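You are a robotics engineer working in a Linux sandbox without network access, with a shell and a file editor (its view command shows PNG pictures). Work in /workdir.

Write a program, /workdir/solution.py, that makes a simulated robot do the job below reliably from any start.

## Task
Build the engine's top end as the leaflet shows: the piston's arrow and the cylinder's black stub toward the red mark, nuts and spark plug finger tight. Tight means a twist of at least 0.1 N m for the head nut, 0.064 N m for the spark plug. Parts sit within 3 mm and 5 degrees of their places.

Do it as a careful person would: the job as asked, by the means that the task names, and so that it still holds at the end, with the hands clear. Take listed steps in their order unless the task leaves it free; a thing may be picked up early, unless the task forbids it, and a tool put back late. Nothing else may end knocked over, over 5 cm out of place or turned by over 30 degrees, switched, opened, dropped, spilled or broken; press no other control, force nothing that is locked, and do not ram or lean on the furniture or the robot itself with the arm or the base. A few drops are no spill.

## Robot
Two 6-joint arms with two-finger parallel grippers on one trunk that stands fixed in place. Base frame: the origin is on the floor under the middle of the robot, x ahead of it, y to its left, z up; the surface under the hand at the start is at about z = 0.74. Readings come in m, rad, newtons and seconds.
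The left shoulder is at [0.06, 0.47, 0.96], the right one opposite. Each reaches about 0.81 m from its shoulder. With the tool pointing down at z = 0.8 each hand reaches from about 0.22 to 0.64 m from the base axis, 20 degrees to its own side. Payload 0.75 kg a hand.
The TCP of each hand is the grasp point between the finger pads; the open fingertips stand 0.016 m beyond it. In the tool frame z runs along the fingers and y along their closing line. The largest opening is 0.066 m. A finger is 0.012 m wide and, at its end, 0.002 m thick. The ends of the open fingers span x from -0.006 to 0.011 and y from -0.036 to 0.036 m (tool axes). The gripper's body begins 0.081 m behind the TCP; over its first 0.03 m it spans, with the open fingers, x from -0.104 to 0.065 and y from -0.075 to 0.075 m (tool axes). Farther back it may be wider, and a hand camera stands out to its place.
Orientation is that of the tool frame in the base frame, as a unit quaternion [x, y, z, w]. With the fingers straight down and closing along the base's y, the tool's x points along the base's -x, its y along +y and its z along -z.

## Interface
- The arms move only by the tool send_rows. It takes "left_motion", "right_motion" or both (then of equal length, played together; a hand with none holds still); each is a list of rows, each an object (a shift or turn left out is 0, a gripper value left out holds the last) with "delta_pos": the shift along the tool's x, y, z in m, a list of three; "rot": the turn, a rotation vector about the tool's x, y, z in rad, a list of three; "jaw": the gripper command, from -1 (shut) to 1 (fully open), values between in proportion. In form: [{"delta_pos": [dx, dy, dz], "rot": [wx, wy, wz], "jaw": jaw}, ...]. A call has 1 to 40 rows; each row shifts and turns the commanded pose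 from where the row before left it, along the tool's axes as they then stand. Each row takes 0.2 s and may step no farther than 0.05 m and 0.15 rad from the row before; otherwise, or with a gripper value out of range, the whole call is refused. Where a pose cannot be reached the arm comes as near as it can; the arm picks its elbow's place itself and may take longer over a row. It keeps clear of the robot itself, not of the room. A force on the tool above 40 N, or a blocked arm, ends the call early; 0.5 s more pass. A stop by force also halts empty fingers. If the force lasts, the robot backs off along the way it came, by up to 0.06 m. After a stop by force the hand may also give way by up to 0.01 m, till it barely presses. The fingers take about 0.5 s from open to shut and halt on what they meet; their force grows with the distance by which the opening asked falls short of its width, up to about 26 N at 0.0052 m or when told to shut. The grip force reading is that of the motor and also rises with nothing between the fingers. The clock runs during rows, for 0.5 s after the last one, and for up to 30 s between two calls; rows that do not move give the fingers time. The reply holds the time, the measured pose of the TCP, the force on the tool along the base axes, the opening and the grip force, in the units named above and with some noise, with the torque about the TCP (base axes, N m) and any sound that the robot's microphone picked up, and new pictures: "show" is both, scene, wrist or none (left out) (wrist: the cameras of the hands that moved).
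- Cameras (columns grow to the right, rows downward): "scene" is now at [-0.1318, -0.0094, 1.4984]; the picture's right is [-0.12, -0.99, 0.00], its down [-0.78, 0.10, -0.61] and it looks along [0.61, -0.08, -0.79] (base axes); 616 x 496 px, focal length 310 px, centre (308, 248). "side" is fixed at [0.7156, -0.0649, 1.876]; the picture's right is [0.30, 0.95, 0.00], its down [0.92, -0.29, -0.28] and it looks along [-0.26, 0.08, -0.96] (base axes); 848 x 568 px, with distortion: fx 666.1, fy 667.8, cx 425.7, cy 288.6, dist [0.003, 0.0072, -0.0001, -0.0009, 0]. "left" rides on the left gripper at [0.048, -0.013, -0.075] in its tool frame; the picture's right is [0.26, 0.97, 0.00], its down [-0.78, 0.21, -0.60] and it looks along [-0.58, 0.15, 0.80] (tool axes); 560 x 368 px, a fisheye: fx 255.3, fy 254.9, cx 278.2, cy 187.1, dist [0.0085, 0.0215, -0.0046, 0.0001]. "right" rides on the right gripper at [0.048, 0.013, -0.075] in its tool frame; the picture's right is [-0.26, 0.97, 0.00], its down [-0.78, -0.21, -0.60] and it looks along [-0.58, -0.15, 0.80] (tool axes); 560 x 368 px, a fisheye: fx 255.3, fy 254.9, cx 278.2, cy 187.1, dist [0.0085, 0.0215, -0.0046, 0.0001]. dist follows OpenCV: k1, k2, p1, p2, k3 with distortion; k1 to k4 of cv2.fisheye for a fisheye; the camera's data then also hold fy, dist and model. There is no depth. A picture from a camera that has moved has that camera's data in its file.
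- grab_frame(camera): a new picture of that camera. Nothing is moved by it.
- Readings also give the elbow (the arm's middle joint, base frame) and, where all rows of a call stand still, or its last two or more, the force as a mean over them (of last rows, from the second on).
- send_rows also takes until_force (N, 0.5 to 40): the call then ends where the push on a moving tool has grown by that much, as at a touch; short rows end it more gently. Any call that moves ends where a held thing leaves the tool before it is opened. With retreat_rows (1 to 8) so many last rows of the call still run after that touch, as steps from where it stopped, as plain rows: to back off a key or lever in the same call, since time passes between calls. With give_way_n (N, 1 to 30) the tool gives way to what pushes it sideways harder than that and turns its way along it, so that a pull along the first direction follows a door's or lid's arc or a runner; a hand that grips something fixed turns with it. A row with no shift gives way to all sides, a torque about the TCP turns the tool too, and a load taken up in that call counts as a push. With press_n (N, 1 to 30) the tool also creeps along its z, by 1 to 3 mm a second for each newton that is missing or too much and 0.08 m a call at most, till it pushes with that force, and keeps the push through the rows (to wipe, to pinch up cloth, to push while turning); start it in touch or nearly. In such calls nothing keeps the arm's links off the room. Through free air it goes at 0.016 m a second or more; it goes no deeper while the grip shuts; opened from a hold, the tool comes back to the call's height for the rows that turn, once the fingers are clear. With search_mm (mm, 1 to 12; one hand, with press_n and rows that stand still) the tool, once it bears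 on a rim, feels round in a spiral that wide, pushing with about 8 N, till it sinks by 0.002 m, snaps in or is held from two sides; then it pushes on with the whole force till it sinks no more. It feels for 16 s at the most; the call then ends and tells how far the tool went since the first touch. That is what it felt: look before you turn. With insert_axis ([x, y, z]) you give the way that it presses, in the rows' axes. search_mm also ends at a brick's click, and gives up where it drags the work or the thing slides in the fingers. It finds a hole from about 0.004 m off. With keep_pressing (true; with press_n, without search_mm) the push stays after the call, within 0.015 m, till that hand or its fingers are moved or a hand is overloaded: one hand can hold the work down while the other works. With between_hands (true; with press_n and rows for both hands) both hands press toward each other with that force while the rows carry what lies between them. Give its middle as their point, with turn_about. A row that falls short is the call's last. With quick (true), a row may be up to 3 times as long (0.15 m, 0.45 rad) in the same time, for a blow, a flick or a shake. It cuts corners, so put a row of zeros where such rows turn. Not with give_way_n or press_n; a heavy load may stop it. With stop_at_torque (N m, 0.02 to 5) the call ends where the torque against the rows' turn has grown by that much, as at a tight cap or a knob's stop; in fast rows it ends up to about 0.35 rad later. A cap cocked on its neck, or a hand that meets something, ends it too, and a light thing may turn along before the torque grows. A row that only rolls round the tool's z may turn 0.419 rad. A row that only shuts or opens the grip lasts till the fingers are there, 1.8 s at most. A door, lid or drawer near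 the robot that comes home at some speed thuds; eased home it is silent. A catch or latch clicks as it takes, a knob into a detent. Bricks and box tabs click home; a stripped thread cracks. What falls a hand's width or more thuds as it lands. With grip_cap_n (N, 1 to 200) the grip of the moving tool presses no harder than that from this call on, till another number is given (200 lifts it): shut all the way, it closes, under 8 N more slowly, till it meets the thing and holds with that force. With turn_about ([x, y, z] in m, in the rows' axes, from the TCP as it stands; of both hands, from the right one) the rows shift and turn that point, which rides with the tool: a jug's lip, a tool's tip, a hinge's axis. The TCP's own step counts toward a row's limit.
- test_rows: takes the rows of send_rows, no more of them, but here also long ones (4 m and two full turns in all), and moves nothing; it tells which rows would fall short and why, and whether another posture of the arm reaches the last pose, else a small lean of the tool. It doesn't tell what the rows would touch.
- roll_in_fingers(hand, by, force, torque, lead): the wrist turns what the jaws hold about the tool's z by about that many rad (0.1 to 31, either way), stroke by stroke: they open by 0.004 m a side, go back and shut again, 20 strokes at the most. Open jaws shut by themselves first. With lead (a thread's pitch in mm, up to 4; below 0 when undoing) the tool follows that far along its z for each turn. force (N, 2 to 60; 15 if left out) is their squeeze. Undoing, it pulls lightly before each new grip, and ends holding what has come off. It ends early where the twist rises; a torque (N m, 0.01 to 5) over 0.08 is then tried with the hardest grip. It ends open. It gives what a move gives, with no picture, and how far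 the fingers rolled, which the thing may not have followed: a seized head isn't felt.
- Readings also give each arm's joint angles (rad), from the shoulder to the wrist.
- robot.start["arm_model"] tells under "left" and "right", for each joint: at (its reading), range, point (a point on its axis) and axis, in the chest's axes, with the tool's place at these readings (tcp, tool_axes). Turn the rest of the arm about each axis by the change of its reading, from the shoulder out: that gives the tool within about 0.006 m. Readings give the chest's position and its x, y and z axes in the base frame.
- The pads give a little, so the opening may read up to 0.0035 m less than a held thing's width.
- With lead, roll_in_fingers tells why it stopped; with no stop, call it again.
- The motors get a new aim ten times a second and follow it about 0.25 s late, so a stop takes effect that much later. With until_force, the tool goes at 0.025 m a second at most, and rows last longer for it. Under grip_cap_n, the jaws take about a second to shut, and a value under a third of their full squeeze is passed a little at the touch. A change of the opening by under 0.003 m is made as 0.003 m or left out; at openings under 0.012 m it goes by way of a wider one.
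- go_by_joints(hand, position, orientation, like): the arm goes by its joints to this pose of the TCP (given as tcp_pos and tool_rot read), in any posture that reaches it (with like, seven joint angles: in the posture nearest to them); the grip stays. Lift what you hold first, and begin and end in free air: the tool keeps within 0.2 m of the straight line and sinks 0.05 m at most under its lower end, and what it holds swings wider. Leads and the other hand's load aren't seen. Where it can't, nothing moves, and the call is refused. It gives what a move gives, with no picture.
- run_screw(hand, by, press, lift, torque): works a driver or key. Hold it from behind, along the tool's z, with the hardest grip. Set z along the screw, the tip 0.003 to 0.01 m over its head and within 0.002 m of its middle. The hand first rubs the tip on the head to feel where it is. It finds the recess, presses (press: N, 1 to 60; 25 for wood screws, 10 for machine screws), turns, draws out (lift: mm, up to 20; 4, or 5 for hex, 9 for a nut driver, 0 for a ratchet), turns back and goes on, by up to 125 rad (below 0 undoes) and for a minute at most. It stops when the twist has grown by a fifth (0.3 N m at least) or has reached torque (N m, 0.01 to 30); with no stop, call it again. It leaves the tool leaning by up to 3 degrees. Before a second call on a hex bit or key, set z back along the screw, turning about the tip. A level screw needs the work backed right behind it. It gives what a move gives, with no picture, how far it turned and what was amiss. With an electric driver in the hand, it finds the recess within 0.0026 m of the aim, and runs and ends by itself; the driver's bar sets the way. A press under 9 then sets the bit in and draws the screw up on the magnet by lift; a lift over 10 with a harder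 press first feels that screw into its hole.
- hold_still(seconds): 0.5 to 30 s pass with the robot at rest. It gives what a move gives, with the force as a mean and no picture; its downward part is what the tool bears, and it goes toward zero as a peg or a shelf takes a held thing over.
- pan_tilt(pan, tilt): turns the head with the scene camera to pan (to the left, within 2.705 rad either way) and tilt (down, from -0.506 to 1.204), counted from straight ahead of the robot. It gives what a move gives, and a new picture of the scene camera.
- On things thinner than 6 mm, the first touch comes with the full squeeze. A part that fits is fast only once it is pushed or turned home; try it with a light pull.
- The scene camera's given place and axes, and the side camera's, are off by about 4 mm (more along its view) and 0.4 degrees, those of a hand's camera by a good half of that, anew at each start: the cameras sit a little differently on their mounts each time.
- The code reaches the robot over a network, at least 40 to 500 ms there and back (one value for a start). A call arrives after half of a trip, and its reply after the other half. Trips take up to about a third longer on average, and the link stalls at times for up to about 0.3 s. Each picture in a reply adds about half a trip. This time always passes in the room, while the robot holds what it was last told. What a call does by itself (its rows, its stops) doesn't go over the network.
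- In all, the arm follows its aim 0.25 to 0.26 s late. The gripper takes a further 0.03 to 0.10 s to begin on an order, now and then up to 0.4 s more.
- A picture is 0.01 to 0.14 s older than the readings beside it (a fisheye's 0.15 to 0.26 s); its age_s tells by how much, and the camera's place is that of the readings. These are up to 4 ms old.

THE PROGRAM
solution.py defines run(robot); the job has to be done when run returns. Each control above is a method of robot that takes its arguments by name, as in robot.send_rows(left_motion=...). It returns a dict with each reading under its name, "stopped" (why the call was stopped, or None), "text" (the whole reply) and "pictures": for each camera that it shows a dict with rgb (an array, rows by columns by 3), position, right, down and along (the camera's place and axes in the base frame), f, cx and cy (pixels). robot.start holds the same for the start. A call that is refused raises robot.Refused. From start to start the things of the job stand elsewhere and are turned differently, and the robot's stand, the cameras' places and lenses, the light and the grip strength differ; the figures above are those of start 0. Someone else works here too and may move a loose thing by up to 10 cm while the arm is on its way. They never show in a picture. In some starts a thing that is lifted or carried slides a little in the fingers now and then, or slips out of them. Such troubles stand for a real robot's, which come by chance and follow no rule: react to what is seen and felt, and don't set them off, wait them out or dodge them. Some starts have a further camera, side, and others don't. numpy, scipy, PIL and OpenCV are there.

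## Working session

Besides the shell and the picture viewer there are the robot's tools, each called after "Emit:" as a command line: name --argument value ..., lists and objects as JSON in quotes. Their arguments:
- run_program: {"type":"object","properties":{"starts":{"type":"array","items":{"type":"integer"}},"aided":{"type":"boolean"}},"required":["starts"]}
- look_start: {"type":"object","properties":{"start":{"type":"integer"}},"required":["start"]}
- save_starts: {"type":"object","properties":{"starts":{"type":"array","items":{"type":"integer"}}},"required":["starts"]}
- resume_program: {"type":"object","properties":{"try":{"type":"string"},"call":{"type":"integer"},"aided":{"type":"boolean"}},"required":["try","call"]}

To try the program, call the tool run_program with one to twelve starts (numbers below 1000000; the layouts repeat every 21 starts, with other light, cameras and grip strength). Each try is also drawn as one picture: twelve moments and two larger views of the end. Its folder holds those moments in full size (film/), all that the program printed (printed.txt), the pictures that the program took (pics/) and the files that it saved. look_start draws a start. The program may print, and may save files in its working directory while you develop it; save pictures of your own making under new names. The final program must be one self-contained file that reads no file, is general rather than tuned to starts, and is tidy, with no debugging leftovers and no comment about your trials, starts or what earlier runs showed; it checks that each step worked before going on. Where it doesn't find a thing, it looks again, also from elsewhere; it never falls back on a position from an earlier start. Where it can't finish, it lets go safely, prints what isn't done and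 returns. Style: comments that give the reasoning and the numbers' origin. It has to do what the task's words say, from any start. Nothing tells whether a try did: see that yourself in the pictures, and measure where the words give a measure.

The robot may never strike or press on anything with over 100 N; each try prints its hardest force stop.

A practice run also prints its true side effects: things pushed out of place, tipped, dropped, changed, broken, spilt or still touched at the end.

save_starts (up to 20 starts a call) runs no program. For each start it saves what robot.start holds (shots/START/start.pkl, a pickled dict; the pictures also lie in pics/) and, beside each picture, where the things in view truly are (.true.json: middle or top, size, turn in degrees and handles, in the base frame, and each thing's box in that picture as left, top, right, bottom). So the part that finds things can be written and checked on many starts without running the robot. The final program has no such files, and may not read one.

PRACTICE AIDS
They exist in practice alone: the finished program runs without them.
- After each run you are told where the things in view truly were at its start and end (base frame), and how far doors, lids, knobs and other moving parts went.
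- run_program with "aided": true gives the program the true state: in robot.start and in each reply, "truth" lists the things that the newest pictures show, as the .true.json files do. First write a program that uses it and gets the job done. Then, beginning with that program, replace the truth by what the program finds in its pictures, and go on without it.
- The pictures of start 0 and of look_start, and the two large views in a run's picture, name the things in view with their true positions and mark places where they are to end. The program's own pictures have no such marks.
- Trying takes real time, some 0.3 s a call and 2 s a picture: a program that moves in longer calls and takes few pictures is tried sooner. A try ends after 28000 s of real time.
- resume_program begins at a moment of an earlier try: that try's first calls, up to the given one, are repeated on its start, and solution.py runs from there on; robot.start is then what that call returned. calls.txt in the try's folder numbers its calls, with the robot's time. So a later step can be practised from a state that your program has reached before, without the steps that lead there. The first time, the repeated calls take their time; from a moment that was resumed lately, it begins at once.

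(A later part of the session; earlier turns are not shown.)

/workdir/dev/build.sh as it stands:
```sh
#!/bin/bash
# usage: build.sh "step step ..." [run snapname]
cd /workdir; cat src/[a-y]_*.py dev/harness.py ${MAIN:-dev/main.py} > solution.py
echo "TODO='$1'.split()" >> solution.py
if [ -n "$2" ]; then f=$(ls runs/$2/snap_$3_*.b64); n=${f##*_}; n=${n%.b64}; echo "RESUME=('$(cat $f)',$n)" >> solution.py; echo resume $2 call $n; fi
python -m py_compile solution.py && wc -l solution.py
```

```bash
cd /workdir && cat dev/harness.py dev/main.py dev/plan.py dev/plancheck.py; cat /tmp/p1.txt /tmp/p2.txt
```

```text
# ---------------- dev harness ----------------
import pickle, time, traceback, base64, zlib
np.set_printoptions(linewidth=200,suppress=True,precision=3)
DEV=dict(lines=[],fits=[],calls=0,t=0,truth={},sends=[],cpu=0)
def note(*a):
    DEV['lines'].append('%4d %4.0f '%(DEV['calls'],DEV['t'])+' '.join(('%.4g'%x if isinstance(x,float) else str(x)) for x in a))
def mmdeg(c): return '['+' '.join('%.1f'%x for x in np.r_[c[:3]*1e3,c[3:]/DEG])+']'
def grip_name(G):
    z=G[:3,2]; y=G[:3,1]; x=np.cross(y,Z)
    return 'at%s az%.0f p%.0f'%(np.round(carry(G,TIP)*1e3),heading(x)/DEG,np.arctan2(z@x,-z[2])/DEG)
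NAMES={'base gasket':'green base gasket','head gasket':'copper head gasket','piston':'piston','pin':'wrist pin','cylinder':'finned cylinder','head':'cylinder head','nut':'head nut','plug':'spark plug'}
def truth_off(job,thing):
    c=[t for t in DEV['truth'].get('last',[]) if t['name']==NAMES[thing.kind.name]]
    if not c: return ''
    m=thing.middle if thing.kind is not CYLINDER else carry(thing.T,[0,0,0.027])
    t=min(c,key=lambda t:norm(t['centre']-m))
    return 'TRUE %s yaw %s/%.0f tilt %s/%.0f est-true %s'%(np.round(carry(inv(job.engine.T),t['centre'])*1e3),t['yaw'],heading(thing.T[:3,0])/DEG,t['tilt'],np.arccos(np.clip(thing.T[2,2],-1,1))/DEG,np.round((m-t['centre'])*1e3,1))
class Spy:
    def __init__(s,r): s._r=r; s.start=r.start; s.Refused=r.Refused
    def __getattr__(s,n):
        f=getattr(s._r,n)
        def g(**k):
            r=f(**k); DEV['calls']+=1; DEV['t']=r.get('t',DEV['t'])
            if r.get('truth'): DEV['truth']['last']=r['truth']
            for c,p in r.get('pictures',{}).items(): p['name']='%03d_%s'%(DEV['calls'],c)
            if r.get('stopped'): note('STOPPED',r['stopped'])
            for l in r['text'].split('\n'):
                if l and not l.startswith(('t:','left_','right_','chest','head pan','left joints','right joints','truth','taken')) and not r.get('pictures'): note('TEXT',l[:200])
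            DEV['reply']={a:b for a,b in r.items() if a not in('pictures','text')}
            return r
        return g
_vi=View.__init__
def _init(s,p): _vi(s,p); s.pic=p
View.__init__=_init
def _label(f): return f.kind.name if getattr(f,'kind',None) else 'hand '+f.side if isinstance(f,Arm) else 'engine' if f.shape is ENGINE else 'leaflet' if f.shape is LEAFLET else 'board'
def _shape_key(sh):
    for k,v in globals().items():
        if v is sh: return k
        if isinstance(v,Kind) and v.shape is sh: return k+'.shape'
    return None
PICS={}
_track=Rig.track
def track(s,view,frame,*a,**k):
    prior=inv(view.camera.T)@frame.T
    f=_track(s,view,frame,*a,**k); own=frame is view.camera.parent
    name=view.pic.get('name','000')
    if name not in PICS: PICS[name]={**view.pic,'rgb':cv2.imencode('.png',view.rgb)[1]}
    hands={id(a.shape):'hand_shape(%.1f)'%(a.opening/MM) for a in s.arms}
    key=lambda sh: hands.get(id(sh)) or _shape_key(sh)
    DEV['fits'].append(dict(pic=name,what=_label(frame),shape=key(frame.shape),T=f.T,prior=prior,cov=f.cov,score=f.score,count=f.count,good=f.good,surprise=f.surprise,cam=view.camera.T,covers=[(key(sh),T) for sh,T in view.covers],truth=DEV['truth'].get('last'),held=isinstance(getattr(frame,'parent',None),Arm)))
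    if not own or not f.good: note('  fit',name,_label(frame),'%.2f n%d s%.1f'%(f.score,f.count,f.surprise),'' if f.good else 'BAD',mmdeg(change_between(prior,f.T)))
    return f
Rig.track=track
_send=Rig.send
def send(s,rows,**k):
    q0={a.side:a.q for a in rows}
    try: return _send(s,rows,**k)
    finally:
        for a in rows: DEV['sends'].append(dict(call=DEV['calls'],side=a.side,q0=q0[a.side],q=a.q,aim=a.aim,lead=a.lead.copy(),meant=a.meant-a.bias,rows=len(rows[a]),T=a.T,reply=DEV.get('reply')))
Rig.send=send
_settle=Rig.settle
def settle(s,arm,goal,toward,within=0.6*MM,point=TIP,tries=6):
    n=DEV['calls']; r=_settle(s,arm,goal,toward,within,point,tries)
    if within<=1*MM: note('  settle',arm.side,DEV['calls']-n,'calls',r,mmdeg(np.r_[carry(arm.T,point)-carry(goal,point),turn_of(arm.T[:3,:3]@goal[:3,:3].T)]))
    return r
Rig.settle=settle
import io
def _named():
    g=globals(); d={}
    for k,v in g.items():
        if isinstance(v,(Shape,Kind,type)): d[k]=v
        if isinstance(v,Kind): d[k+'.shape']=v.shape
    return d
def snapshot(job,name):
    ids={id(v):k for k,v in _named().items()}; ids[id(job.robot)]='ROBOT'; ids.update({id(a.lens):'LENS'+a.side for a in job.arms})
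    f=io.BytesIO(); p=pickle.Pickler(f); p.persistent_id=lambda o: ids.get(id(o)); p.dump(job)
    open('snap_%s_%d.b64'%(name,DEV['calls']),'w').write(base64.b64encode(zlib.compress(f.getvalue())).decode()); note('SNAP',name)
def restore(robot,text,calls):
    d={**_named(),'ROBOT':robot,'LENSleft':None,'LENSright':None}; u=pickle.Unpickler(io.BytesIO(zlib.decompress(base64.b64decode(text)))); u.persistent_load=d.get
    DEV['calls']=calls; DEV['truth']['last']=robot.start.get('truth',[]); job=u.load()
    pics=robot.send_rows(left_motion=[{}],right_motion=[{}],show='wrist')['pictures']
    for a in job.arms: a.lens=View(pics[a.side]); a.lens.blank(a.lens.covered([(hand_shape(66),inv(a.camera.local))],12))
    return job
def dump():
    open('notes.txt','w').write('\n'.join(DEV['lines'])+'\n')
    pickle.dump(dict(fits=DEV['fits'],sends=DEV['sends'],pics=PICS,extra=DEV.get('extra')),open('dev.pkl','wb'))
def run(robot):
    t0=time.process_time()
    try: main(Spy(robot))
    except Exception:
        import sys; e=sys.exc_info(); tb="EXC %r at "%e[1]+" < ".join("%s:%d"%(f.name,f.lineno) for f in traceback.extract_tb(e[2])[::-1][:6]); note(tb); print(tb)
    finally:
        note('END cpu',time.process_time()-t0); print(DEV['lines'][-1]); dump()
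RESUME=None
def main(robot):
    job=restore(robot,*RESUME) if RESUME else Job(robot)
    if not RESUME: job.next=0
    steps=job.steps()
    while job.next<min(len(steps),int(TODO[0])):
        name,step=steps[job.next]; note('=====',name)
        if not job.attempt(step): note('GAVE UP',name); print('GAVE UP',name); break
        job.next+=1; snapshot(job,'s%d'%job.next)
    for arm in job.arms: job.attempt(lambda: job.clear_off(arm),3)
import sys,pickle,glob,time
exec(''.join(open(f).read() for f in sorted(glob.glob('/workdir/src/[a-y]_*.py'))+['/workdir/dev/harness.py']))
import json,os
def truth_of(n):
    truth=[]
    for m in (n%21,n%21+21):
        for f in glob.glob('/workdir/shots/%d/pics/*.true.json'%m): t=json.load(open(f)); truth+=t if isinstance(t,list) else t['things']
    return truth
class Rb: pass
def bare(n):
    r=Rb(); r.start=pickle.load(open('/workdir/shots/%d/start.pkl'%n,'rb')); return Job(r)
def put_at(t,T,cov=doubt(1,1)): t.set(T,cov); t.trust=2
def from_truth(job,truth):
    kinds={NAMES[k.name]:k for k in PARTS}
    for t in truth:
        c=np.array(t['centre']); yaw=t['yaw']*DEG; k=kinds.get(t['name'])
        if 'board' in t['name']: put_at(job.boards['piston' not in t['name']],pose((c[0],c[1],TABLE),rz(yaw)))
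        if 'leaflet' in t['name']: put_at(job.leaflet,pose((*c[:2],TABLE),rz(yaw+np.pi/2))@pose((-0.0965,0,0)))
        free=[p for p in job.parts if p.kind is k and not p.trust]
        if not free or any(x.kind is k and norm(x.middle-c)<0.012 for x in job.loose): continue
        if k is PIN: T=pose(c,rz(yaw+np.pi/2))
        elif t['tilt']>60: T=pose(c,rz(yaw)@ry(np.pi/2))@pose(-k.shape.middle)
        else: T=pose(c,rz(yaw+(k is NUT)*np.pi/6))@pose(-k.shape.middle*[0,0,1])
        put_at(free[0],T)
def homed(job):
    for a in job.arms: a.error[:]=0; a.q=job.home(a); a._pose=None; a.halt()
    return job
def fake(n):
    job=bare(n); E=json.load(open('/workdir/dev/engines.json'))[str(n%21)]
    put_at(job.engine,pose((*E,TABLE),rz(-np.pi/2)))
    job.room.append((WALL,pose((0.5,-0.65,0)))); job.bounds=np.array([(E[0]-0.215,-0.63),(0.78,0.5)])
    from_truth(job,truth_of(n))
    return homed(job)
exec(open('/workdir/dev/plan.py').read())
def mount(job,p,T): p.set(T,doubt(1,1),job.engine); p.trust=2
for n in map(int,sys.argv[1:]):
    job=fake(n); R,L=job.right,job.left; out=[]; t0=time.time()
    def chk(p,arm,g):
        if not p.trust: out.append('%s:unseen'%p.kind.name); return
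        g=g+p.kind.costs; pl=job.plan(p,arm,g,g.min()+3)
        out.append('%s:%.1f/%.1f%s'%(p.kind.name[:6].replace(' ',''),g.min(),pl.cost,'' if pl.arm is None else ('-relay'+pl.arm.side[0] if pl.place is not None else '-over' if pl.arm is not arm else '')))
    def stack(k,seat,drop):
        p=job.part(k); rise=(STUD_TOP+12-seat-drop)*MM
        chk(p,R,job.goal_costs(R,p,pose((seat+drop)*MM*Z)@k.turns,-rise*Z).min(0)); mount(job,p,pose(seat*MM*Z))
    stack(BASE_GASKET,DECK,8); stack(PISTON,EYE-PIN_HOLE,4.5)
    p=job.part(PIN); home=pose(EYE*MM*Z,rz(np.pi/2)); chk(p,L,job.goal_costs(L,p,shifted(home,-0.0175*Y)@PIN.turns,0.032*Y).min(0)); mount(job,p,home)
    stack(CYLINDER,DECK+SHEET,-1); stack(HEAD_GASKET,HEAD_SEAT-SHEET,8); stack(HEAD,HEAD_SEAT,-1)
    nuts=sorted([p for p in job.parts if p.kind is NUT],key=lambda nut:abs(norm(nut.middle - SHOULDER['right']) - 0.45) + 0.2 * (nut.T[2, 2] < 0.8) + (not nut.trust))
    for p,at,top,seat,h in [(q,STUDS[k],STUD_TOP,HEAD_SEAT+HEAD_TOP,13) for q,k in zip(nuts,(0,3,1,2))]+[(job.part(PLUG),(0,0),HEAD_SEAT+BOSS,HEAD_SEAT+BOSS-PLUG_THREAD,23)]:
        T=pose(np.r_[at,top]*MM); S=pose(np.r_[at,seat]*MM); chk(p,R,job.stroke_costs(R,p,[T],p.kind.grips,p.kind.widths).min((0,1)))
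        o=np.array([g[0] for g in grips([(0,0,h)],[0],PITCHES,2,0)]); c=job.stroke_costs(R,p,[T,S],o,np.full(len(o),p.kind.widths.min())); i=np.unravel_index(c.argmin(),c.shape); out[-1]+='(%.1f L%d p%d)'%(c.min(),i[0],PITCHES[i[2]]); mount(job,p,S)
    print(n,'%.0fs'%(time.time()-t0),' '.join(out),flush=True)
0 8s baseg:1.5/2.0-over piston:2.8/4.6-relayl pin:0.2/1.6 cylind:0.5/5.1-relayl headg:0.6/1.1 head:0.2/0.9 nut:0.2/1.1(0.6 L1 p35) nut:0.2/3.1(0.8 L1 p40) nut:0.0/3.3(0.4 L1 p25) nut:1.5/inf(1.7 L1 p45) plug:0.3/2.5(0.4 L1 p40)
2 8s baseg:2.3/2.0-over piston:3.1/3.6 pin:0.4/inf cylind:2.2/inf headg:2.0/3.0 head:1.5/10.4-relayr nut:2.0/2.8(2.1 L0 p45) nut:2.0/2.9(2.2 L0 p45) nut:1.5/2.4(1.7 L1 p45) nut:2.1/3.0(2.6 L0 p50) plug:1.9/3.5-relayr(1.8 L0 p45)
4 6s baseg:1.6/2.1-over piston:2.8/4.0 pin:0.8/2.1 cylind:0.6/2.9-relayl headg:0.7/1.2 head:0.3/0.9 nut:0.3/1.2(0.8 L1 p40) nut:0.3/1.2(0.7 L1 p40) nut:0.0/0.7(0.4 L1 p25) nut:1.1/3.5(1.3 L1 p45) plug:0.2/3.3(0.3 L1 p40)
6 7s baseg:1.5/2.1-over piston:2.8/3.7-relayr pin:0.2/inf cylind:0.5/2.5-relayl headg:0.6/1.1 head:0.2/0.7 nut:0.2/1.0(0.6 L1 p35) nut:0.2/1.3(0.8 L1 p40) nut:0.0/0.7(0.4 L1 p25) nut:1.5/3.0(1.7 L1 p45) plug:0.3/2.5(0.4 L1 p40)
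8 20s baseg:0.9/2.0-over piston:0.3/1.5-relayr pin:0.9/1.9 cylind:0.1/2.7-relayl headg:0.4/0.6 head:0.1/7.3 nut:0.0/0.6(0.3 L1 p10) nut:0.0/2.6(0.3 L1 p10) nut:0.0/0.7(0.2 L1 p0) nut:0.0/0.8(0.5 L1 p25) plug:0.0/2.6(0.0 L1 p15)
10 6s baseg:0.9/2.0-over piston:0.3/3.0-relayr pin:0.9/2.1 cylind:0.1/2.5-relayl headg:0.4/0.6 head:0.1/0.6 nut:0.0/0.7(0.3 L1 p10) nut:0.0/0.6(0.3 L1 p10) nut:0.0/0.8(0.2 L1 p0) nut:0.0/inf(0.5 L1 p25) plug:0.0/inf(0.0 L1 p15)
12 9s baseg:0.9/2.0-over piston:0.3/1.3 pin:0.9/2.5 cylind:0.1/2.0-relayl headg:0.4/0.6 head:0.1/0.6 nut:0.0/0.6(0.3 L1 p10) nut:0.0/3.7(0.3 L1 p10) nut:0.0/inf(0.2 L1 p0) nut:0.0/inf(0.5 L1 p25) plug:0.0/2.5(0.0 L1 p15)
14 8s baseg:1.2/2.0-over piston:1.1/2.3-relayl pin:0.3/3.5 cylind:0.2/0.9 headg:0.5/0.8 head:0.1/0.7 nut:0.0/0.7(0.4 L1 p25) nut:0.1/0.8(0.4 L1 p25) nut:0.0/0.6(0.3 L1 p10) nut:0.2/inf(0.6 L1 p35) plug:0.0/2.8(0.1 L1 p30)
16 14s baseg:0.9/2.0-over piston:0.3/4.3-relayr pin:0.9/inf cylind:0.1/1.9 headg:0.4/0.6 head:0.1/4.8 nut:0.0/0.6(0.3 L1 p10) nut:0.0/0.6(0.3 L1 p10) nut:0.0/0.5(0.2 L1 p0) nut:0.0/inf(0.5 L1 p25) plug:0.0/2.1(0.0 L1 p15)
18 11s baseg:1.5/2.0-over piston:2.8/3.8 pin:0.2/2.0 cylind:0.5/2.4-relayl headg:0.6/1.1 head:0.2/7.3 nut:0.2/1.3(0.6 L1 p35) nut:0.2/1.1(0.8 L1 p40) nut:0.0/0.7(0.4 L1 p25) nut:1.5/2.4(1.7 L1 p45) plug:0.3/2.5(0.4 L1 p40)
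20 12s baseg:1.6/2.0-over piston:2.8/4.0-relayr pin:0.8/2.1 cylind:0.6/inf headg:0.7/1.3 head:0.3/0.8 nut:0.3/1.1(0.8 L1 p40) nut:0.3/1.1(0.7 L1 p40) nut:0.0/5.7(0.4 L1 p25) nut:1.1/8.9-relayl(1.3 L1 p45) plug:0.2/2.3(0.3 L1 p40)
1 5s baseg:1.5/2.0-over piston:2.8/3.5 pin:0.2/2.8 cylind:0.5/2.4-relayl headg:0.6/1.1 head:0.2/1.4 nut:0.2/1.1(0.6 L1 p35) nut:0.2/1.3(0.8 L1 p40) nut:0.0/0.8(0.4 L1 p25) nut:1.5/2.8(1.7 L1 p45) plug:0.3/2.8-relayr(0.4 L1 p40)
3 7s baseg:1.6/2.0-over piston:2.8/3.8-relayr pin:0.8/2.1 cylind:0.6/14.7-relayl headg:0.7/1.2 head:0.3/1.3 nut:0.3/1.1(0.8 L1 p40) nut:0.3/1.4(0.7 L1 p40) nut:0.0/0.7(0.4 L1 p25) nut:1.1/2.8(1.3 L1 p45) plug:0.2/3.0(0.3 L1 p40)
5 6s baseg:1.5/2.0-over piston:2.8/3.7-relayl pin:0.2/1.2 cylind:0.5/3.4-relayl headg:0.6/1.1 head:0.2/0.7 nut:0.2/1.0(0.6 L1 p35) nut:0.2/1.0(0.8 L1 p40) nut:0.0/0.7(0.4 L1 p25) nut:1.5/2.4(1.7 L1 p45) plug:0.3/inf(0.4 L1 p40)
7 6s baseg:1.5/2.0-over piston:2.8/4.1-relayl pin:0.2/1.5 cylind:0.5/2.7-relayl headg:0.6/1.1 head:0.2/12.2-relayl nut:0.2/1.2(0.6 L1 p35) nut:0.2/1.1(0.8 L1 p40) nut:0.0/0.7(0.4 L1 p25) nut:1.5/2.9(1.7 L1 p45) plug:0.3/3.0-relayr(0.4 L1 p40)
9 6s baseg:1.5/2.0-over piston:2.8/3.7-relayl pin:0.2/1.1 cylind:0.5/2.4-relayl headg:0.6/1.1 head:0.2/0.8 nut:0.2/1.0(0.6 L1 p35) nut:0.2/1.1(0.8 L1 p40) nut:0.0/0.8(0.4 L1 p25) nut:1.5/inf(1.7 L1 p45) plug:0.3/2.7(0.4 L1 p40)
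11 7s baseg:1.5/2.0-over piston:2.8/3.7-relayl pin:0.2/2.5 cylind:0.5/5.2-relayl headg:0.6/1.1 head:0.2/0.8 nut:0.2/1.1(0.6 L1 p35) nut:0.2/1.1(0.8 L1 p40) nut:0.0/0.8(0.4 L1 p25) nut:1.5/2.4(1.7 L1 p45) plug:0.3/2.5(0.4 L1 p40)
13 10s baseg:1.5/2.0-over piston:2.8/3.7-relayl pin:0.2/1.5 cylind:0.5/2.5-relayr headg:0.6/1.1 head:0.2/0.7 nut:0.2/1.0(0.6 L1 p35) nut:0.2/1.1(0.8 L1 p40) nut:0.0/1.2(0.4 L1 p25) nut:1.5/6.1(1.7 L1 p45) plug:0.3/3.1(0.4 L1 p40)
15 6s baseg:1.2/2.0-over piston:1.1/2.1-relayr pin:0.3/1.2 cylind:0.2/2.3-relayl headg:0.5/0.9 head:0.1/0.6 nut:0.0/0.7(0.4 L1 p25) nut:0.1/0.7(0.4 L1 p25) nut:0.0/0.6(0.3 L1 p10) nut:0.2/1.1(0.6 L1 p35) plug:0.0/2.2-relayr(0.1 L1 p30)
17 7s baseg:2.3/2.0-over piston:3.1/4.1-relayr pin:0.4/1.5 cylind:2.2/inf headg:2.0/3.0 head:1.5/10.7 nut:2.0/2.8(2.1 L0 p45) nut:2.0/2.9(2.2 L0 p45) nut:1.5/2.4(1.7 L1 p45) nut:2.1/4.0(2.6 L0 p50) plug:1.9/4.1-relayr(1.8 L0 p45)
19 6s baseg:1.5/2.1-over piston:2.8/4.1 pin:0.2/1.4 cylind:0.5/2.5-relayl headg:0.6/1.1 head:0.2/1.4 nut:0.2/1.0(0.6 L1 p35) nut:0.2/1.1(0.8 L1 p40) nut:0.0/0.7(0.4 L1 p25) nut:1.5/2.5(1.7 L1 p45) plug:0.3/2.5-relayr(0.4 L1 p40)
```

```bash
cd /workdir && dev/build.sh "12"
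```

```text
2536 solution.py
```

Emit:
run_program --starts '[0,1,2,5,6,9,10,12,14,16,17,20]' --aided true

```text
start 0: the program ran to its end; ended at 1288 s after 527 calls; force stops 0; side effects: none; picture: runs/015_start0/film.png
truly, at the start (base frame, m): piston middle [0.623, 0.086, 0.757], turned 2.0 degrees; wrist pin middle [0.37, 0.187, 0.766], turned -89.0 degrees; green base gasket middle [0.365, 0.307, 0.763], turned -89.0 degrees; finned cylinder middle [0.565, 0.273, 0.772], turned -53.0 degrees; copper head gasket middle [0.481, -0.289, 0.763], turned -67.0 degrees; cylinder head middle [0.56, -0.207, 0.761], turned -33.0 degrees; head nut middle [0.322, -0.069, 0.748], turned 29.0 degrees; head nut middle [0.682, -0.305, 0.748], turned -70.0 degrees; head nut middle [0.417, 0.0, 0.756], turned 157.0 degrees; head nut middle [0.474, -0.446, 0.748], turned -158.0 degrees; spark plug middle [0.291, -0.333, 0.748], turned -49.0 degrees; piston parts board middle [0.421, 0.248, 0.752], turned -89.0 degrees; head parts board middle [0.555, -0.322, 0.753], turned -67.0 degrees
truly, at the end (base frame, m): piston middle [0.623, 0.086, 0.757], turned 2.0 degrees; wrist pin middle [0.37, 0.187, 0.766], turned -89.0 degrees; green base gasket middle [0.365, 0.307, 0.763], turned -89.0 degrees; finned cylinder middle [0.565, 0.273, 0.772], turned -53.0 degrees; copper head gasket middle [0.481, -0.289, 0.763], turned -67.0 degrees; cylinder head middle [0.56, -0.207, 0.761], turned -33.0 degrees; head nut middle [0.322, -0.069, 0.748], turned 29.0 degrees; head nut middle [0.682, -0.305, 0.748], turned -70.0 degrees; head nut middle [0.417, 0.0, 0.756], turned 157.0 degrees; head nut middle [0.474, -0.446, 0.748], turned -158.0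 degrees; spark plug middle [0.291, -0.333, 0.748], turned -49.0 degrees; piston parts board middle [0.421, 0.248, 0.752], turned -89.0 degrees; head parts board middle [0.555, -0.322, 0.753], turned -67.0 degrees
trouble: the base gasket isn't to be found
trouble: the base gasket isn't to be found
trouble: the base gasket isn't to be found
trouble: the base gasket isn't to be found
trouble: the base gasket isn't to be found
trouble: the base gasket isn't to be found
GAVE UP the base gasket
 527 1288 END cpu 318.7

start 1: the program ran to its end; ended at 1581 s after 538 calls; force stops 0; side effects: none; picture: runs/015_start1/film.png
truly, at the start (base frame, m): piston middle [0.375, -0.056, 0.761], turned -133.0 degrees; wrist pin middle [0.362, 0.216, 0.766], turned -113.0 degrees; green base gasket middle [0.406, 0.327, 0.763], turned -113.0 degrees; finned cylinder middle [0.55, 0.245, 0.777], turned -28.0 degrees; copper head gasket middle [0.382, -0.246, 0.763], turned -91.0 degrees; cylinder head middle [0.654, -0.357, 0.751], turned 68.0 degrees; head nut middle [0.305, -0.447, 0.748], turned -94.0 degrees; head nut middle [0.283, -0.272, 0.748], turned 51.0 degrees; head nut middle [0.315, -0.116, 0.748], turned 32.0 degrees; head nut middle [0.337, -0.493, 0.748], turned 68.0 degrees; spark plug middle [0.436, -0.148, 0.752], turned 119.0 degrees; piston parts board middle [0.434, 0.251, 0.752], turned -113.0 degrees; head parts board middle [0.436, -0.306, 0.753], turned -91.0 degrees
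truly, at the end (base frame, m): piston middle [0.375, -0.056, 0.761], turned -133.0 degrees; wrist pin middle [0.362, 0.216, 0.766], turned -113.0 degrees; green base gasket middle [0.406, 0.327, 0.763], turned -113.0 degrees; finned cylinder middle [0.55, 0.245, 0.777], turned -28.0 degrees; copper head gasket middle [0.382, -0.246, 0.763], turned -91.0 degrees; cylinder head middle [0.654, -0.357, 0.751], turned 68.0 degrees; head nut middle [0.305, -0.447, 0.748], turned -94.0 degrees; head nut middle [0.283, -0.272, 0.748], turned 51.0 degrees; head nut middle [0.315, -0.116, 0.748], turned 32.0 degrees; head nut middle [0.337, -0.493, 0.748], turned 68.0 degrees; spark plug middle [0.436, -0.148, 0.752], turned 119.0 degrees; head parts board middle [0.436, -0.306, 0.753], turned -91.0 degrees; piston parts board middle [0.434, 0.251, 0.752], turned -113.0 degrees
trouble: the base gasket isn't to be found
trouble: the base gasket isn't to be found
trouble: the base gasket isn't to be found
trouble: the base gasket isn't to be found
trouble: the base gasket isn't to be found
trouble: the base gasket isn't to be found
GAVE UP the base gasket
 538 1581 END cpu 266.2

start 2: the program ran to its end; ended at 1477 s after 538 calls; force stops 0; side effects: none; picture: runs/015_start2/film.png
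truly, at the start (base frame, m): piston middle [0.428, 0.025, 0.757], turned -112.0 degrees; wrist pin middle [0.469, 0.16, 0.766], turned -102.0 degrees; green base gasket middle [0.49, 0.278, 0.763], turned -102.0 degrees; finned cylinder middle [0.468, 0.108, 0.777], turned -12.0 degrees; copper head gasket middle [0.569, -0.244, 0.763], turned -87.0 degrees; cylinder head middle [0.7, -0.278, 0.761], turned 141.0 degrees; head nut middle [0.402, -0.046, 0.748], turned 133.0 degrees; head nut middle [0.393, -0.11, 0.748], turned 85.0 degrees; head nut middle [0.486, -0.312, 0.748], turned 67.0 degrees; head nut middle [0.637, -0.364, 0.758], turned 143.0 degrees; spark plug middle [0.465, -0.077, 0.748], turned -44.0 degrees; piston parts board middle [0.532, 0.208, 0.752], turned -102.0 degrees
truly, at the end (base frame, m): piston middle [0.428, 0.025, 0.757], turned -112.0 degrees; wrist pin middle [0.469, 0.16, 0.766], turned -102.0 degrees; green base gasket middle [0.49, 0.278, 0.763], turned -102.0 degrees; finned cylinder middle [0.468, 0.108, 0.777], turned -12.0 degrees; copper head gasket middle [0.569, -0.244, 0.763], turned -87.0 degrees; cylinder head middle [0.7, -0.278, 0.761], turned 141.0 degrees; head nut middle [0.402, -0.046, 0.748], turned 133.0 degrees; head nut middle [0.393, -0.11, 0.748], turned 85.0 degrees; head nut middle [0.486, -0.312, 0.748], turned 67.0 degrees; head nut middle [0.637, -0.364, 0.758], turned 143.0 degrees; spark plug middle [0.465, -0.077, 0.748], turned -44.0 degrees; piston parts board middle [0.532, 0.208, 0.752], turned -102.0 degrees; head parts board middle [0.627, -0.301, 0.753], turned -87.0 degrees
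trouble: the base gasket isn't to be found
trouble: the base gasket isn't to be found
trouble: the base gasket isn't to be found
trouble: the base gasket isn't to be found
trouble: the base gasket isn't to be found
trouble: the base gasket isn't to be found
GAVE UP the base gasket
 538 1477 END cpu 286.8

start 5: the program ran to its end; ended at 1333 s after 533 calls; force stops 0; side effects: none; picture: runs/015_start5/film.png
truly, at the start (base frame, m): piston middle [0.399, 0.377, 0.757], turned -17.0 degrees; wrist pin middle [0.396, 0.15, 0.766], turned -90.0 degrees; green base gasket middle [0.393, 0.27, 0.763], turned -90.0 degrees; finned cylinder middle [0.579, 0.101, 0.773], turned 3.0 degrees; copper head gasket middle [0.428, -0.244, 0.763], turned -92.0 degrees; cylinder head middle [0.309, -0.238, 0.751], turned 65.0 degrees; head nut middle [0.346, -0.142, 0.748], turned -14.0 degrees; head nut middle [0.406, -0.507, 0.748], turned -86.0 degrees; head nut middle [0.462, -0.419, 0.758], turned -65.0 degrees; head nut middle [0.442, -0.491, 0.748], turned 167.0 degrees; spark plug middle [0.595, -0.426, 0.748], turned 54.0 degrees; piston parts board middle [0.448, 0.21, 0.752], turned -90.0 degrees; head parts board middle [0.481, -0.306, 0.753], turned -92.0 degrees
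truly, at the end (base frame, m): piston middle [0.399, 0.377, 0.757], turned -17.0 degrees; wrist pin middle [0.396, 0.15, 0.766], turned -90.0 degrees; green base gasket middle [0.393, 0.27, 0.763], turned -90.0 degrees; finned cylinder middle [0.579, 0.101, 0.773], turned 3.0 degrees; copper head gasket middle [0.428, -0.244, 0.763], turned -92.0 degrees; cylinder head middle [0.309, -0.238, 0.751], turned 65.0 degrees; head nut middle [0.346, -0.142, 0.748], turned -14.0 degrees; head nut middle [0.406, -0.507, 0.748], turned -86.0 degrees; head nut middle [0.462, -0.419, 0.758], turned -65.0 degrees; head nut middle [0.442, -0.491, 0.748], turned 167.0 degrees; spark plug middle [0.595, -0.426, 0.748], turned 54.0 degrees; head parts board middle [0.481, -0.306, 0.753], turned -92.0 degrees; piston parts board middle [0.448, 0.21, 0.752], turned -90.0 degrees
trouble: the base gasket isn't to be found
trouble: the base gasket isn't to be found
trouble: the base gasket isn't to be found
trouble: the base gasket isn't to be found
trouble: the base gasket isn't to be found
trouble: the base gasket isn't to be found
GAVE UP the base gasket
 533 1333 END cpu 292.1

start 6: the program ran to its end; ended at 1405 s after 526 calls; force stops 0; side effects: none; picture: runs/015_start6/film.png
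truly, at the start (base frame, m): piston middle [0.336, -0.07, 0.757], turned 66.0 degrees; wrist pin middle [0.451, 0.16, 0.766], turned -83.0 degrees; green base gasket middle [0.433, 0.278, 0.763], turned -83.0 degrees; finned cylinder middle [0.528, 0.379, 0.772], turned 165.0 degrees; copper head gasket middle [0.393, -0.24, 0.763], turned -90.0 degrees; cylinder head middle [0.35, -0.515, 0.751], turned 175.0 degrees; head nut middle [0.36, -0.139, 0.748], turned 66.0 degrees; head nut middle [0.297, -0.253, 0.748], turned -165.0 degrees; head nut middle [0.517, -0.191, 0.758], turned 4.0 degrees; head nut middle [0.706, -0.312, 0.748], turned 145.0 degrees; spark plug middle [0.583, -0.398, 0.748], turned 118.0 degrees; piston parts board middle [0.495, 0.226, 0.752], turned -83.0 degrees; head parts board middle [0.448, -0.3, 0.753], turned -90.0 degrees
truly, at the end (base frame, m): piston middle [0.336, -0.07, 0.757], turned 66.0 degrees; wrist pin middle [0.451, 0.16, 0.766], turned -83.0 degrees; green base gasket middle [0.433, 0.278, 0.763], turned -83.0 degrees; finned cylinder middle [0.528, 0.379, 0.772], turned 165.0 degrees; copper head gasket middle [0.393, -0.24, 0.763], turned -90.0 degrees; cylinder head middle [0.35, -0.515, 0.751], turned 175.0 degrees; head nut middle [0.36, -0.139, 0.748], turned 66.0 degrees; head nut middle [0.297, -0.253, 0.748], turned -165.0 degrees; head nut middle [0.517, -0.191, 0.758], turned 4.0 degrees; head nut middle [0.706, -0.312, 0.748], turned 145.0 degrees; spark plug middle [0.583, -0.398, 0.748], turned 118.0 degrees; head parts board middle [0.448, -0.3, 0.753], turned -90.0 degrees; piston parts board middle [0.495, 0.226, 0.752], turned -83.0 degrees; top end leaflet middle [0.751, 0.298, 0.873],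 turned -92.0 degrees
trouble: the base gasket isn't to be found
trouble: the base gasket isn't to be found
trouble: the base gasket isn't to be found
trouble: the base gasket isn't to be found
trouble: the base gasket isn't to be found
trouble: the base gasket isn't to be found
GAVE UP the base gasket
 526 1404 END cpu 276.9

start 9: the program ran to its end; ended at 1305 s after 535 calls; force stops 0; side effects: none; picture: runs/015_start9/film.png
truly, at the start (base frame, m): piston middle [0.524, 0.259, 0.767], turned -165.0 degrees; wrist pin middle [0.398, 0.16, 0.766], turned -85.0 degrees; green base gasket middle [0.385, 0.28, 0.763], turned -85.0 degrees; finned cylinder middle [0.33, 0.047, 0.767], turned 57.0 degrees; copper head gasket middle [0.393, -0.24, 0.763], turned -90.0 degrees; cylinder head middle [0.352, -0.427, 0.759], turned 155.0 degrees; head nut middle [0.554, -0.48, 0.748], turned -142.0 degrees; head nut middle [0.502, -0.093, 0.756], turned -39.0 degrees; head nut middle [0.578, -0.336, 0.748], turned -132.0 degrees; head nut middle [0.362, -0.123, 0.748], turned 53.0 degrees; spark plug middle [0.538, -0.386, 0.758], turned 172.0 degrees; head parts board middle [0.448, -0.3, 0.753], turned -90.0 degrees; piston parts board middle [0.445, 0.225, 0.752], turned -85.0 degrees
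truly, at the end (base frame, m): piston middle [0.524, 0.259, 0.767], turned -165.0 degrees; wrist pin middle [0.398, 0.16, 0.766], turned -85.0 degrees; green base gasket middle [0.385, 0.28, 0.763], turned -85.0 degrees; finned cylinder middle [0.33, 0.047, 0.767], turned 57.0 degrees; copper head gasket middle [0.393, -0.24, 0.763], turned -90.0 degrees; cylinder head middle [0.352, -0.427, 0.759], turned 155.0 degrees; head nut middle [0.554, -0.48, 0.748], turned -142.0 degrees; head nut middle [0.502, -0.093, 0.756], turned -39.0 degrees; head nut middle [0.578, -0.336, 0.748], turned -132.0 degrees; head nut middle [0.362, -0.123, 0.748], turned 53.0 degrees; spark plug middle [0.538, -0.386, 0.758], turned 172.0 degrees; head parts board middle [0.448, -0.3, 0.753], turned -90.0 degrees; piston parts board middle [0.445, 0.225, 0.752], turned -85.0 degrees
trouble: the base gasket isn't to be found
trouble: the base gasket isn't to be found
trouble: the base gasket isn't to be found
trouble: the base gasket isn't to be found
trouble: the base gasket isn't to be found
trouble: the base gasket isn't to be found
GAVE UP the base gasket
 535 1305 END cpu 280.6

start 10: the program ran to its end; ended at 1311 s after 523 calls; force stops 0; side effects: none; picture: runs/015_start10/film.png
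truly, at the start (base frame, m): piston middle [0.626, -0.064, 0.757], turned 34.0 degrees; wrist pin middle [0.369, 0.094, 0.766], turned -112.0 degrees; green base gasket middle [0.411, 0.206, 0.763], turned -112.0 degrees; finned cylinder middle [0.575, 0.105, 0.772], turned -25.0 degrees; copper head gasket middle [0.393, -0.34, 0.763], turned -90.0 degrees; cylinder head middle [0.469, -0.557, 0.751], turned 4.0 degrees; head nut middle [0.571, -0.419, 0.748], turned -88.0 degrees; head nut middle [0.363, -0.238, 0.748], turned 100.0 degrees; head nut middle [0.295, -0.362, 0.748], turned 50.0 degrees; head nut middle [0.295, -0.46, 0.748], turned -69.0 degrees; spark plug middle [0.487, -0.26, 0.748], turned -174.0 degrees; piston parts board middle [0.44, 0.13, 0.752], turned -112.0 degrees; head parts board middle [0.448, -0.4, 0.753], turned -90.0 degrees
truly, at the end (base frame, m): piston middle [0.626, -0.064, 0.757], turned 34.0 degrees; wrist pin middle [0.369, 0.094, 0.766], turned -112.0 degrees; green base gasket middle [0.411, 0.206, 0.763], turned -112.0 degrees; finned cylinder middle [0.575, 0.105, 0.772], turned -25.0 degrees; copper head gasket middle [0.393, -0.34, 0.763], turned -90.0 degrees; cylinder head middle [0.469, -0.557, 0.751], turned 4.0 degrees; head nut middle [0.571, -0.419, 0.748], turned -88.0 degrees; head nut middle [0.363, -0.238, 0.748], turned 100.0 degrees; head nut middle [0.295, -0.362, 0.748], turned 50.0 degrees; head nut middle [0.295, -0.46, 0.748], turned -69.0 degrees; spark plug middle [0.487, -0.26, 0.748], turned -174.0 degrees; head parts board middle [0.448, -0.4, 0.753], turned -90.0 degrees; folded blue t-shirt middle [0.48, 0.704, 0.769], turned -89.0 degrees; folded blue t-shirt middle [0.488, 0.695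, 0.749], turned -91.0 degrees; piston parts board middle [0.44, 0.13, 0.752], turned -112.0 degrees
trouble: the base gasket isn't to be found
trouble: the base gasket isn't to be found
trouble: the base gasket isn't to be found
trouble: the base gasket isn't to be found
trouble: the base gasket isn't to be found
trouble: the base gasket isn't to be found
GAVE UP the base gasket
 523 1311 END cpu 280.8

start 12: the program ran to its end; ended at 1574 s after 536 calls; force stops 0; side effects: none; picture: runs/015_start12/film.png
truly, at the start (base frame, m): piston middle [0.285, 0.04, 0.763], turned 90.0 degrees; wrist pin middle [0.351, 0.094, 0.766], turned -96.0 degrees; green base gasket middle [0.36, 0.214, 0.763], turned -96.0 degrees; finned cylinder middle [0.485, 0.267, 0.776], turned -107.0 degrees; copper head gasket middle [0.477, -0.361, 0.763], turned -104.0 degrees; cylinder head middle [0.563, -0.432, 0.761], turned -125.0 degrees; head nut middle [0.513, -0.571, 0.747], turned 156.0 degrees; head nut middle [0.544, -0.205, 0.748], turned -180.0 degrees; head nut middle [0.424, -0.297, 0.747], turned -106.0 degrees; head nut middle [0.359, -0.318, 0.748], turned 78.0 degrees; spark plug middle [0.504, -0.283, 0.748], turned 34.0 degrees; head parts board middle [0.516, -0.433, 0.753], turned -104.0 degrees; folded blue t-shirt middle [0.48, 0.704, 0.769], turned -89.0 degrees; folded blue t-shirt middle [0.488, 0.695, 0.749], turned -91.0 degrees; piston parts board middle [0.409, 0.149, 0.752], turned -96.0 degrees
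truly, at the end (base frame, m): piston middle [0.285, 0.04, 0.763], turned 90.0 degrees; wrist pin middle [0.351, 0.094, 0.766], turned -96.0 degrees; green base gasket middle [0.36, 0.214, 0.763], turned -96.0 degrees; finned cylinder middle [0.485, 0.267, 0.776], turned -107.0 degrees; copper head gasket middle [0.477, -0.361, 0.763], turned -104.0 degrees; cylinder head middle [0.563, -0.432, 0.761], turned -125.0 degrees; head nut middle [0.513, -0.571, 0.747], turned 156.0 degrees; head nut middle [0.544, -0.205, 0.748], turned -180.0 degrees; head nut middle [0.424, -0.297, 0.747], turned -106.0 degrees; head nut middle [0.359, -0.318, 0.748], turned 78.0 degrees; spark plug middle [0.504, -0.283, 0.748], turned 34.0 degrees; head parts board middle [0.516, -0.433, 0.753], turned -104.0 degrees; piston parts board middle [0.409, 0.149, 0.752], turned -96.0 degrees; folded blue t-shirt middle [0.48, 0.704, 0.769], turned -89.0 degrees; folded blue t-shirt middle [0.488, 0.695, 0.749], turned -91.0 degrees
trouble: the base gasket isn't to be found
trouble: the base gasket isn't to be found
trouble: the base gasket isn't to be found
trouble: the base gasket isn't to be found
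trouble: the base gasket isn't to be found
trouble: the base gasket isn't to be found
GAVE UP the base gasket
 536 1574 END cpu 330.6

start 14: the program ran to its end; ended at 1331 s after 518 calls; force stops 0; side effects: none; picture: runs/015_start14/film.png
truly, at the start (base frame, m): piston middle [0.466, 0.087, 0.767], turned 84.0 degrees; wrist pin middle [0.379, 0.123, 0.766], turned -84.0 degrees; green base gasket middle [0.363, 0.242, 0.763], turned -84.0 degrees; finned cylinder middle [0.315, -0.02, 0.767], turned -106.0 degrees; copper head gasket middle [0.367, -0.342, 0.763], turned -75.0 degrees; cylinder head middle [0.521, -0.316, 0.761], turned -128.0 degrees; head nut middle [0.308, -0.131, 0.748], turned 76.0 degrees; head nut middle [0.365, -0.42, 0.758], turned 176.0 degrees; head nut middle [0.322, -0.194, 0.748], turned 76.0 degrees; head nut middle [0.413, -0.527, 0.748], turned 18.0 degrees; spark plug middle [0.349, -0.12, 0.748], turned 88.0 degrees; piston parts board middle [0.424, 0.188, 0.752], turned -84.0 degrees; head parts board middle [0.436, -0.386, 0.753], turned -75.0 degrees
truly, at the end (base frame, m): piston middle [0.466, 0.087, 0.767], turned 84.0 degrees; wrist pin middle [0.379, 0.123, 0.766], turned -84.0 degrees; green base gasket middle [0.363, 0.242, 0.763], turned -84.0 degrees; finned cylinder middle [0.315, -0.02, 0.767], turned -106.0 degrees; copper head gasket middle [0.367, -0.342, 0.763], turned -75.0 degrees; cylinder head middle [0.521, -0.316, 0.761], turned -128.0 degrees; head nut middle [0.308, -0.131, 0.748], turned 76.0 degrees; head nut middle [0.365, -0.42, 0.758], turned 176.0 degrees; head nut middle [0.322, -0.194, 0.748], turned 76.0 degrees; head nut middle [0.413, -0.527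, 0.748], turned 18.0 degrees; spark plug middle [0.349, -0.12, 0.748], turned 88.0 degrees; head parts board middle [0.436, -0.386, 0.753], turned -75.0 degrees; piston parts board middle [0.424, 0.188, 0.752], turned -84.0 degrees; folded blue t-shirt middle [0.48, 0.754, 0.769], turned -89.0 degrees; folded blue t-shirt middle [0.488, 0.745, 0.749], turned -91.0 degrees
trouble: the base gasket isn't to be found
trouble: the base gasket isn't to be found
trouble: the base gasket isn't to be found
trouble: the base gasket isn't to be found
trouble: the base gasket isn't to be found
trouble: the base gasket isn't to be found
GAVE UP the base gasket
 518 1331 END cpu 305.2

start 16: the program ran to its end; ended at 1351 s after 514 calls; force stops 0; side effects: none; picture: runs/015_start16/film.png
truly, at the start (base frame, m): piston middle [0.6, -0.043, 0.757], turned 131.0 degrees; wrist pin middle [0.434, 0.106, 0.766], turned -98.0 degrees; green base gasket middle [0.448, 0.226, 0.763], turned -98.0 degrees; finned cylinder middle [0.344, 0.11, 0.772], turned -152.0 degrees; copper head gasket middle [0.389, -0.335, 0.763], turned -90.0 degrees; cylinder head middle [0.354, -0.575, 0.751], turned -14.0 degrees; head nut middle [0.461, -0.315, 0.758], turned 123.0 degrees; head nut middle [0.538, -0.391, 0.758], turned -128.0 degrees; head nut middle [0.485, -0.537, 0.748], turned -28.0 degrees; head nut middle [0.477, -0.257, 0.747], turned 9.0 degrees; spark plug middle [0.331, -0.219, 0.748], turned -10.0 degrees; head parts board middle [0.444, -0.395, 0.753], turned -90.0 degrees; piston parts board middle [0.494, 0.158, 0.752], turned -98.0 degrees
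truly, at the end (base frame, m): piston middle [0.6, -0.043, 0.757], turned 131.0 degrees; wrist pin middle [0.434, 0.106, 0.766], turned -98.0 degrees; green base gasket middle [0.448, 0.226, 0.763], turned -98.0 degrees; finned cylinder middle [0.344, 0.11, 0.772], turned -152.0 degrees; copper head gasket middle [0.389, -0.335, 0.763], turned -90.0 degrees; cylinder head middle [0.354, -0.575, 0.751], turned -14.0 degrees; head nut middle [0.461, -0.315, 0.758], turned 123.0 degrees; head nut middle [0.538, -0.391, 0.758], turned -128.0 degrees; head nut middle [0.485, -0.537, 0.748], turned -28.0 degrees; head nut middle [0.477, -0.257, 0.747], turned 9.0 degrees; spark plug middle [0.331, -0.219, 0.748], turned -10.0 degrees; head parts board middle [0.444, -0.395, 0.753], turned -90.0 degrees; folded blue t-shirt middle [0.48, 0.704, 0.769], turned -89.0 degrees; folded blue t-shirt middle [0.488, 0.695, 0.749], turned -91.0 degrees; piston parts board middle [0.494, 0.158, 0.752], turned -98.0 degrees
trouble: the base gasket isn't to be found
trouble: the base gasket isn't to be found
trouble: the base gasket isn't to be found
trouble: the base gasket isn't to be found
trouble: the base gasket isn't to be found
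trouble: the base gasket isn't to be found
GAVE UP the base gasket
 514 1351 END cpu 278.4

start 17: the program ran to its end; ended at 1377 s after 540 calls; force stops 0; side effects: none; picture: runs/015_start17/film.png
truly, at the start (base frame, m): piston middle [0.427, -0.085, 0.757], turned 19.0 degrees; wrist pin middle [0.491, 0.146, 0.766], turned -85.0 degrees; green base gasket middle [0.479, 0.265, 0.763], turned -85.0 degrees; finned cylinder middle [0.692, 0.206, 0.767], turned 90.0 degrees; copper head gasket middle [0.579, -0.229, 0.763], turned -92.0 degrees; cylinder head middle [0.76, -0.252, 0.758], turned -117.0 degrees; head nut middle [0.466, -0.227, 0.748], turned -114.0 degrees; head nut middle [0.516, -0.12, 0.756], turned -93.0 degrees; head nut middle [0.403, -0.35, 0.748], turned 13.0 degrees; head nut middle [0.385, -0.142, 0.748], turned -104.0 degrees; spark plug middle [0.689, -0.26, 0.758], turned 55.0 degrees; piston parts board middle [0.538, 0.21, 0.752], turned -85.0 degrees; head parts board middle [0.632, -0.291, 0.753], turned -92.0 degrees
truly, at the end (base frame, m): piston middle [0.427, -0.085, 0.757], turned 19.0 degrees; wrist pin middle [0.491, 0.146, 0.766], turned -85.0 degrees; green base gasket middle [0.479, 0.265, 0.763], turned -85.0 degrees; finned cylinder middle [0.692, 0.206, 0.767], turned 90.0 degrees; copper head gasket middle [0.579, -0.229, 0.763], turned -92.0 degrees; cylinder head middle [0.76, -0.252, 0.758], turned -117.0 degrees; head nut middle [0.466, -0.227, 0.748], turned -114.0 degrees; head nut middle [0.516, -0.12, 0.756], turned -93.0 degrees; head nut middle [0.403, -0.35, 0.748], turned 13.0 degrees; head nut middle [0.385, -0.142, 0.748], turned -104.0 degrees; spark plug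 middle [0.689, -0.26, 0.758], turned 55.0 degrees; piston parts board middle [0.538, 0.21, 0.752], turned -85.0 degrees; head parts board middle [0.632, -0.291, 0.753], turned -92.0 degrees
trouble: the base gasket isn't to be found
trouble: the base gasket isn't to be found
trouble: the base gasket isn't to be found
trouble: the base gasket isn't to be found
trouble: the base gasket isn't to be found
trouble: the base gasket isn't to be found
GAVE UP the base gasket
 540 1377 END cpu 262.6

start 20: the program ran to its end; ended at 1329 s after 540 calls; force stops 0; side effects: none; picture: runs/015_start20/film.png
truly, at the start (base frame, m): piston middle [0.622, -0.167, 0.757], turned 131.0 degrees; wrist pin middle [0.505, 0.143, 0.766], turned -90.0 degrees; green base gasket middle [0.502, 0.263, 0.763], turned -90.0 degrees; finned cylinder middle [0.663, 0.305, 0.776], turned -104.0 degrees; copper head gasket middle [0.474, -0.263, 0.763], turned -90.0 degrees; cylinder head middle [0.351, -0.465, 0.751], turned 158.0 degrees; head nut middle [0.392, -0.262, 0.748], turned 140.0 degrees; head nut middle [0.473, -0.137, 0.756], turned -47.0 degrees; head nut middle [0.467, -0.348, 0.758], turned 20.0 degrees; head nut middle [0.528, -0.03, 0.756], turned 169.0 degrees; spark plug middle [0.524, -0.452, 0.748], turned 104.0 degrees; head parts board middle [0.529, -0.323, 0.753], turned -90.0 degrees; piston parts board middle [0.557, 0.203, 0.752], turned -90.0 degrees
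truly, at the end (base frame, m): piston middle [0.622, -0.167, 0.757], turned 131.0 degrees; wrist pin middle [0.505, 0.143, 0.766], turned -90.0 degrees; green base gasket middle [0.502, 0.263, 0.763], turned -90.0 degrees; finned cylinder middle [0.663, 0.305, 0.776], turned -104.0 degrees; copper head gasket middle [0.474, -0.263, 0.763], turned -90.0 degrees; cylinder head middle [0.351, -0.465, 0.751], turned 158.0 degrees; head nut middle [0.392, -0.262, 0.748], turned 140.0 degrees; head nut middle [0.473, -0.137, 0.756], turned -47.0 degrees; head nut middle [0.467, -0.348, 0.758], turned 20.0 degrees; head nut middle [0.528, -0.03, 0.756], turned 169.0 degrees; spark plug middle [0.524, -0.452, 0.748], turned 104.0 degrees; head parts board middle [0.529, -0.323, 0.753], turned -90.0 degrees; piston parts board middle [0.557, 0.203, 0.752], turned -90.0 degrees; folded blue t-shirt middle [0.53, 0.754, 0.769], turned -89.0 degrees; folded blue t-shirt middle [0.538, 0.745, 0.749], turned -91.0 degrees
trouble: the base gasket isn't to be found
trouble: the base gasket isn't to be found
trouble: the base gasket isn't to be found
trouble: the base gasket isn't to be found
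trouble: the base gasket isn't to be found
trouble: the base gasket isn't to be found
GAVE UP the base gasket
 540 1328 END cpu 284.5
```

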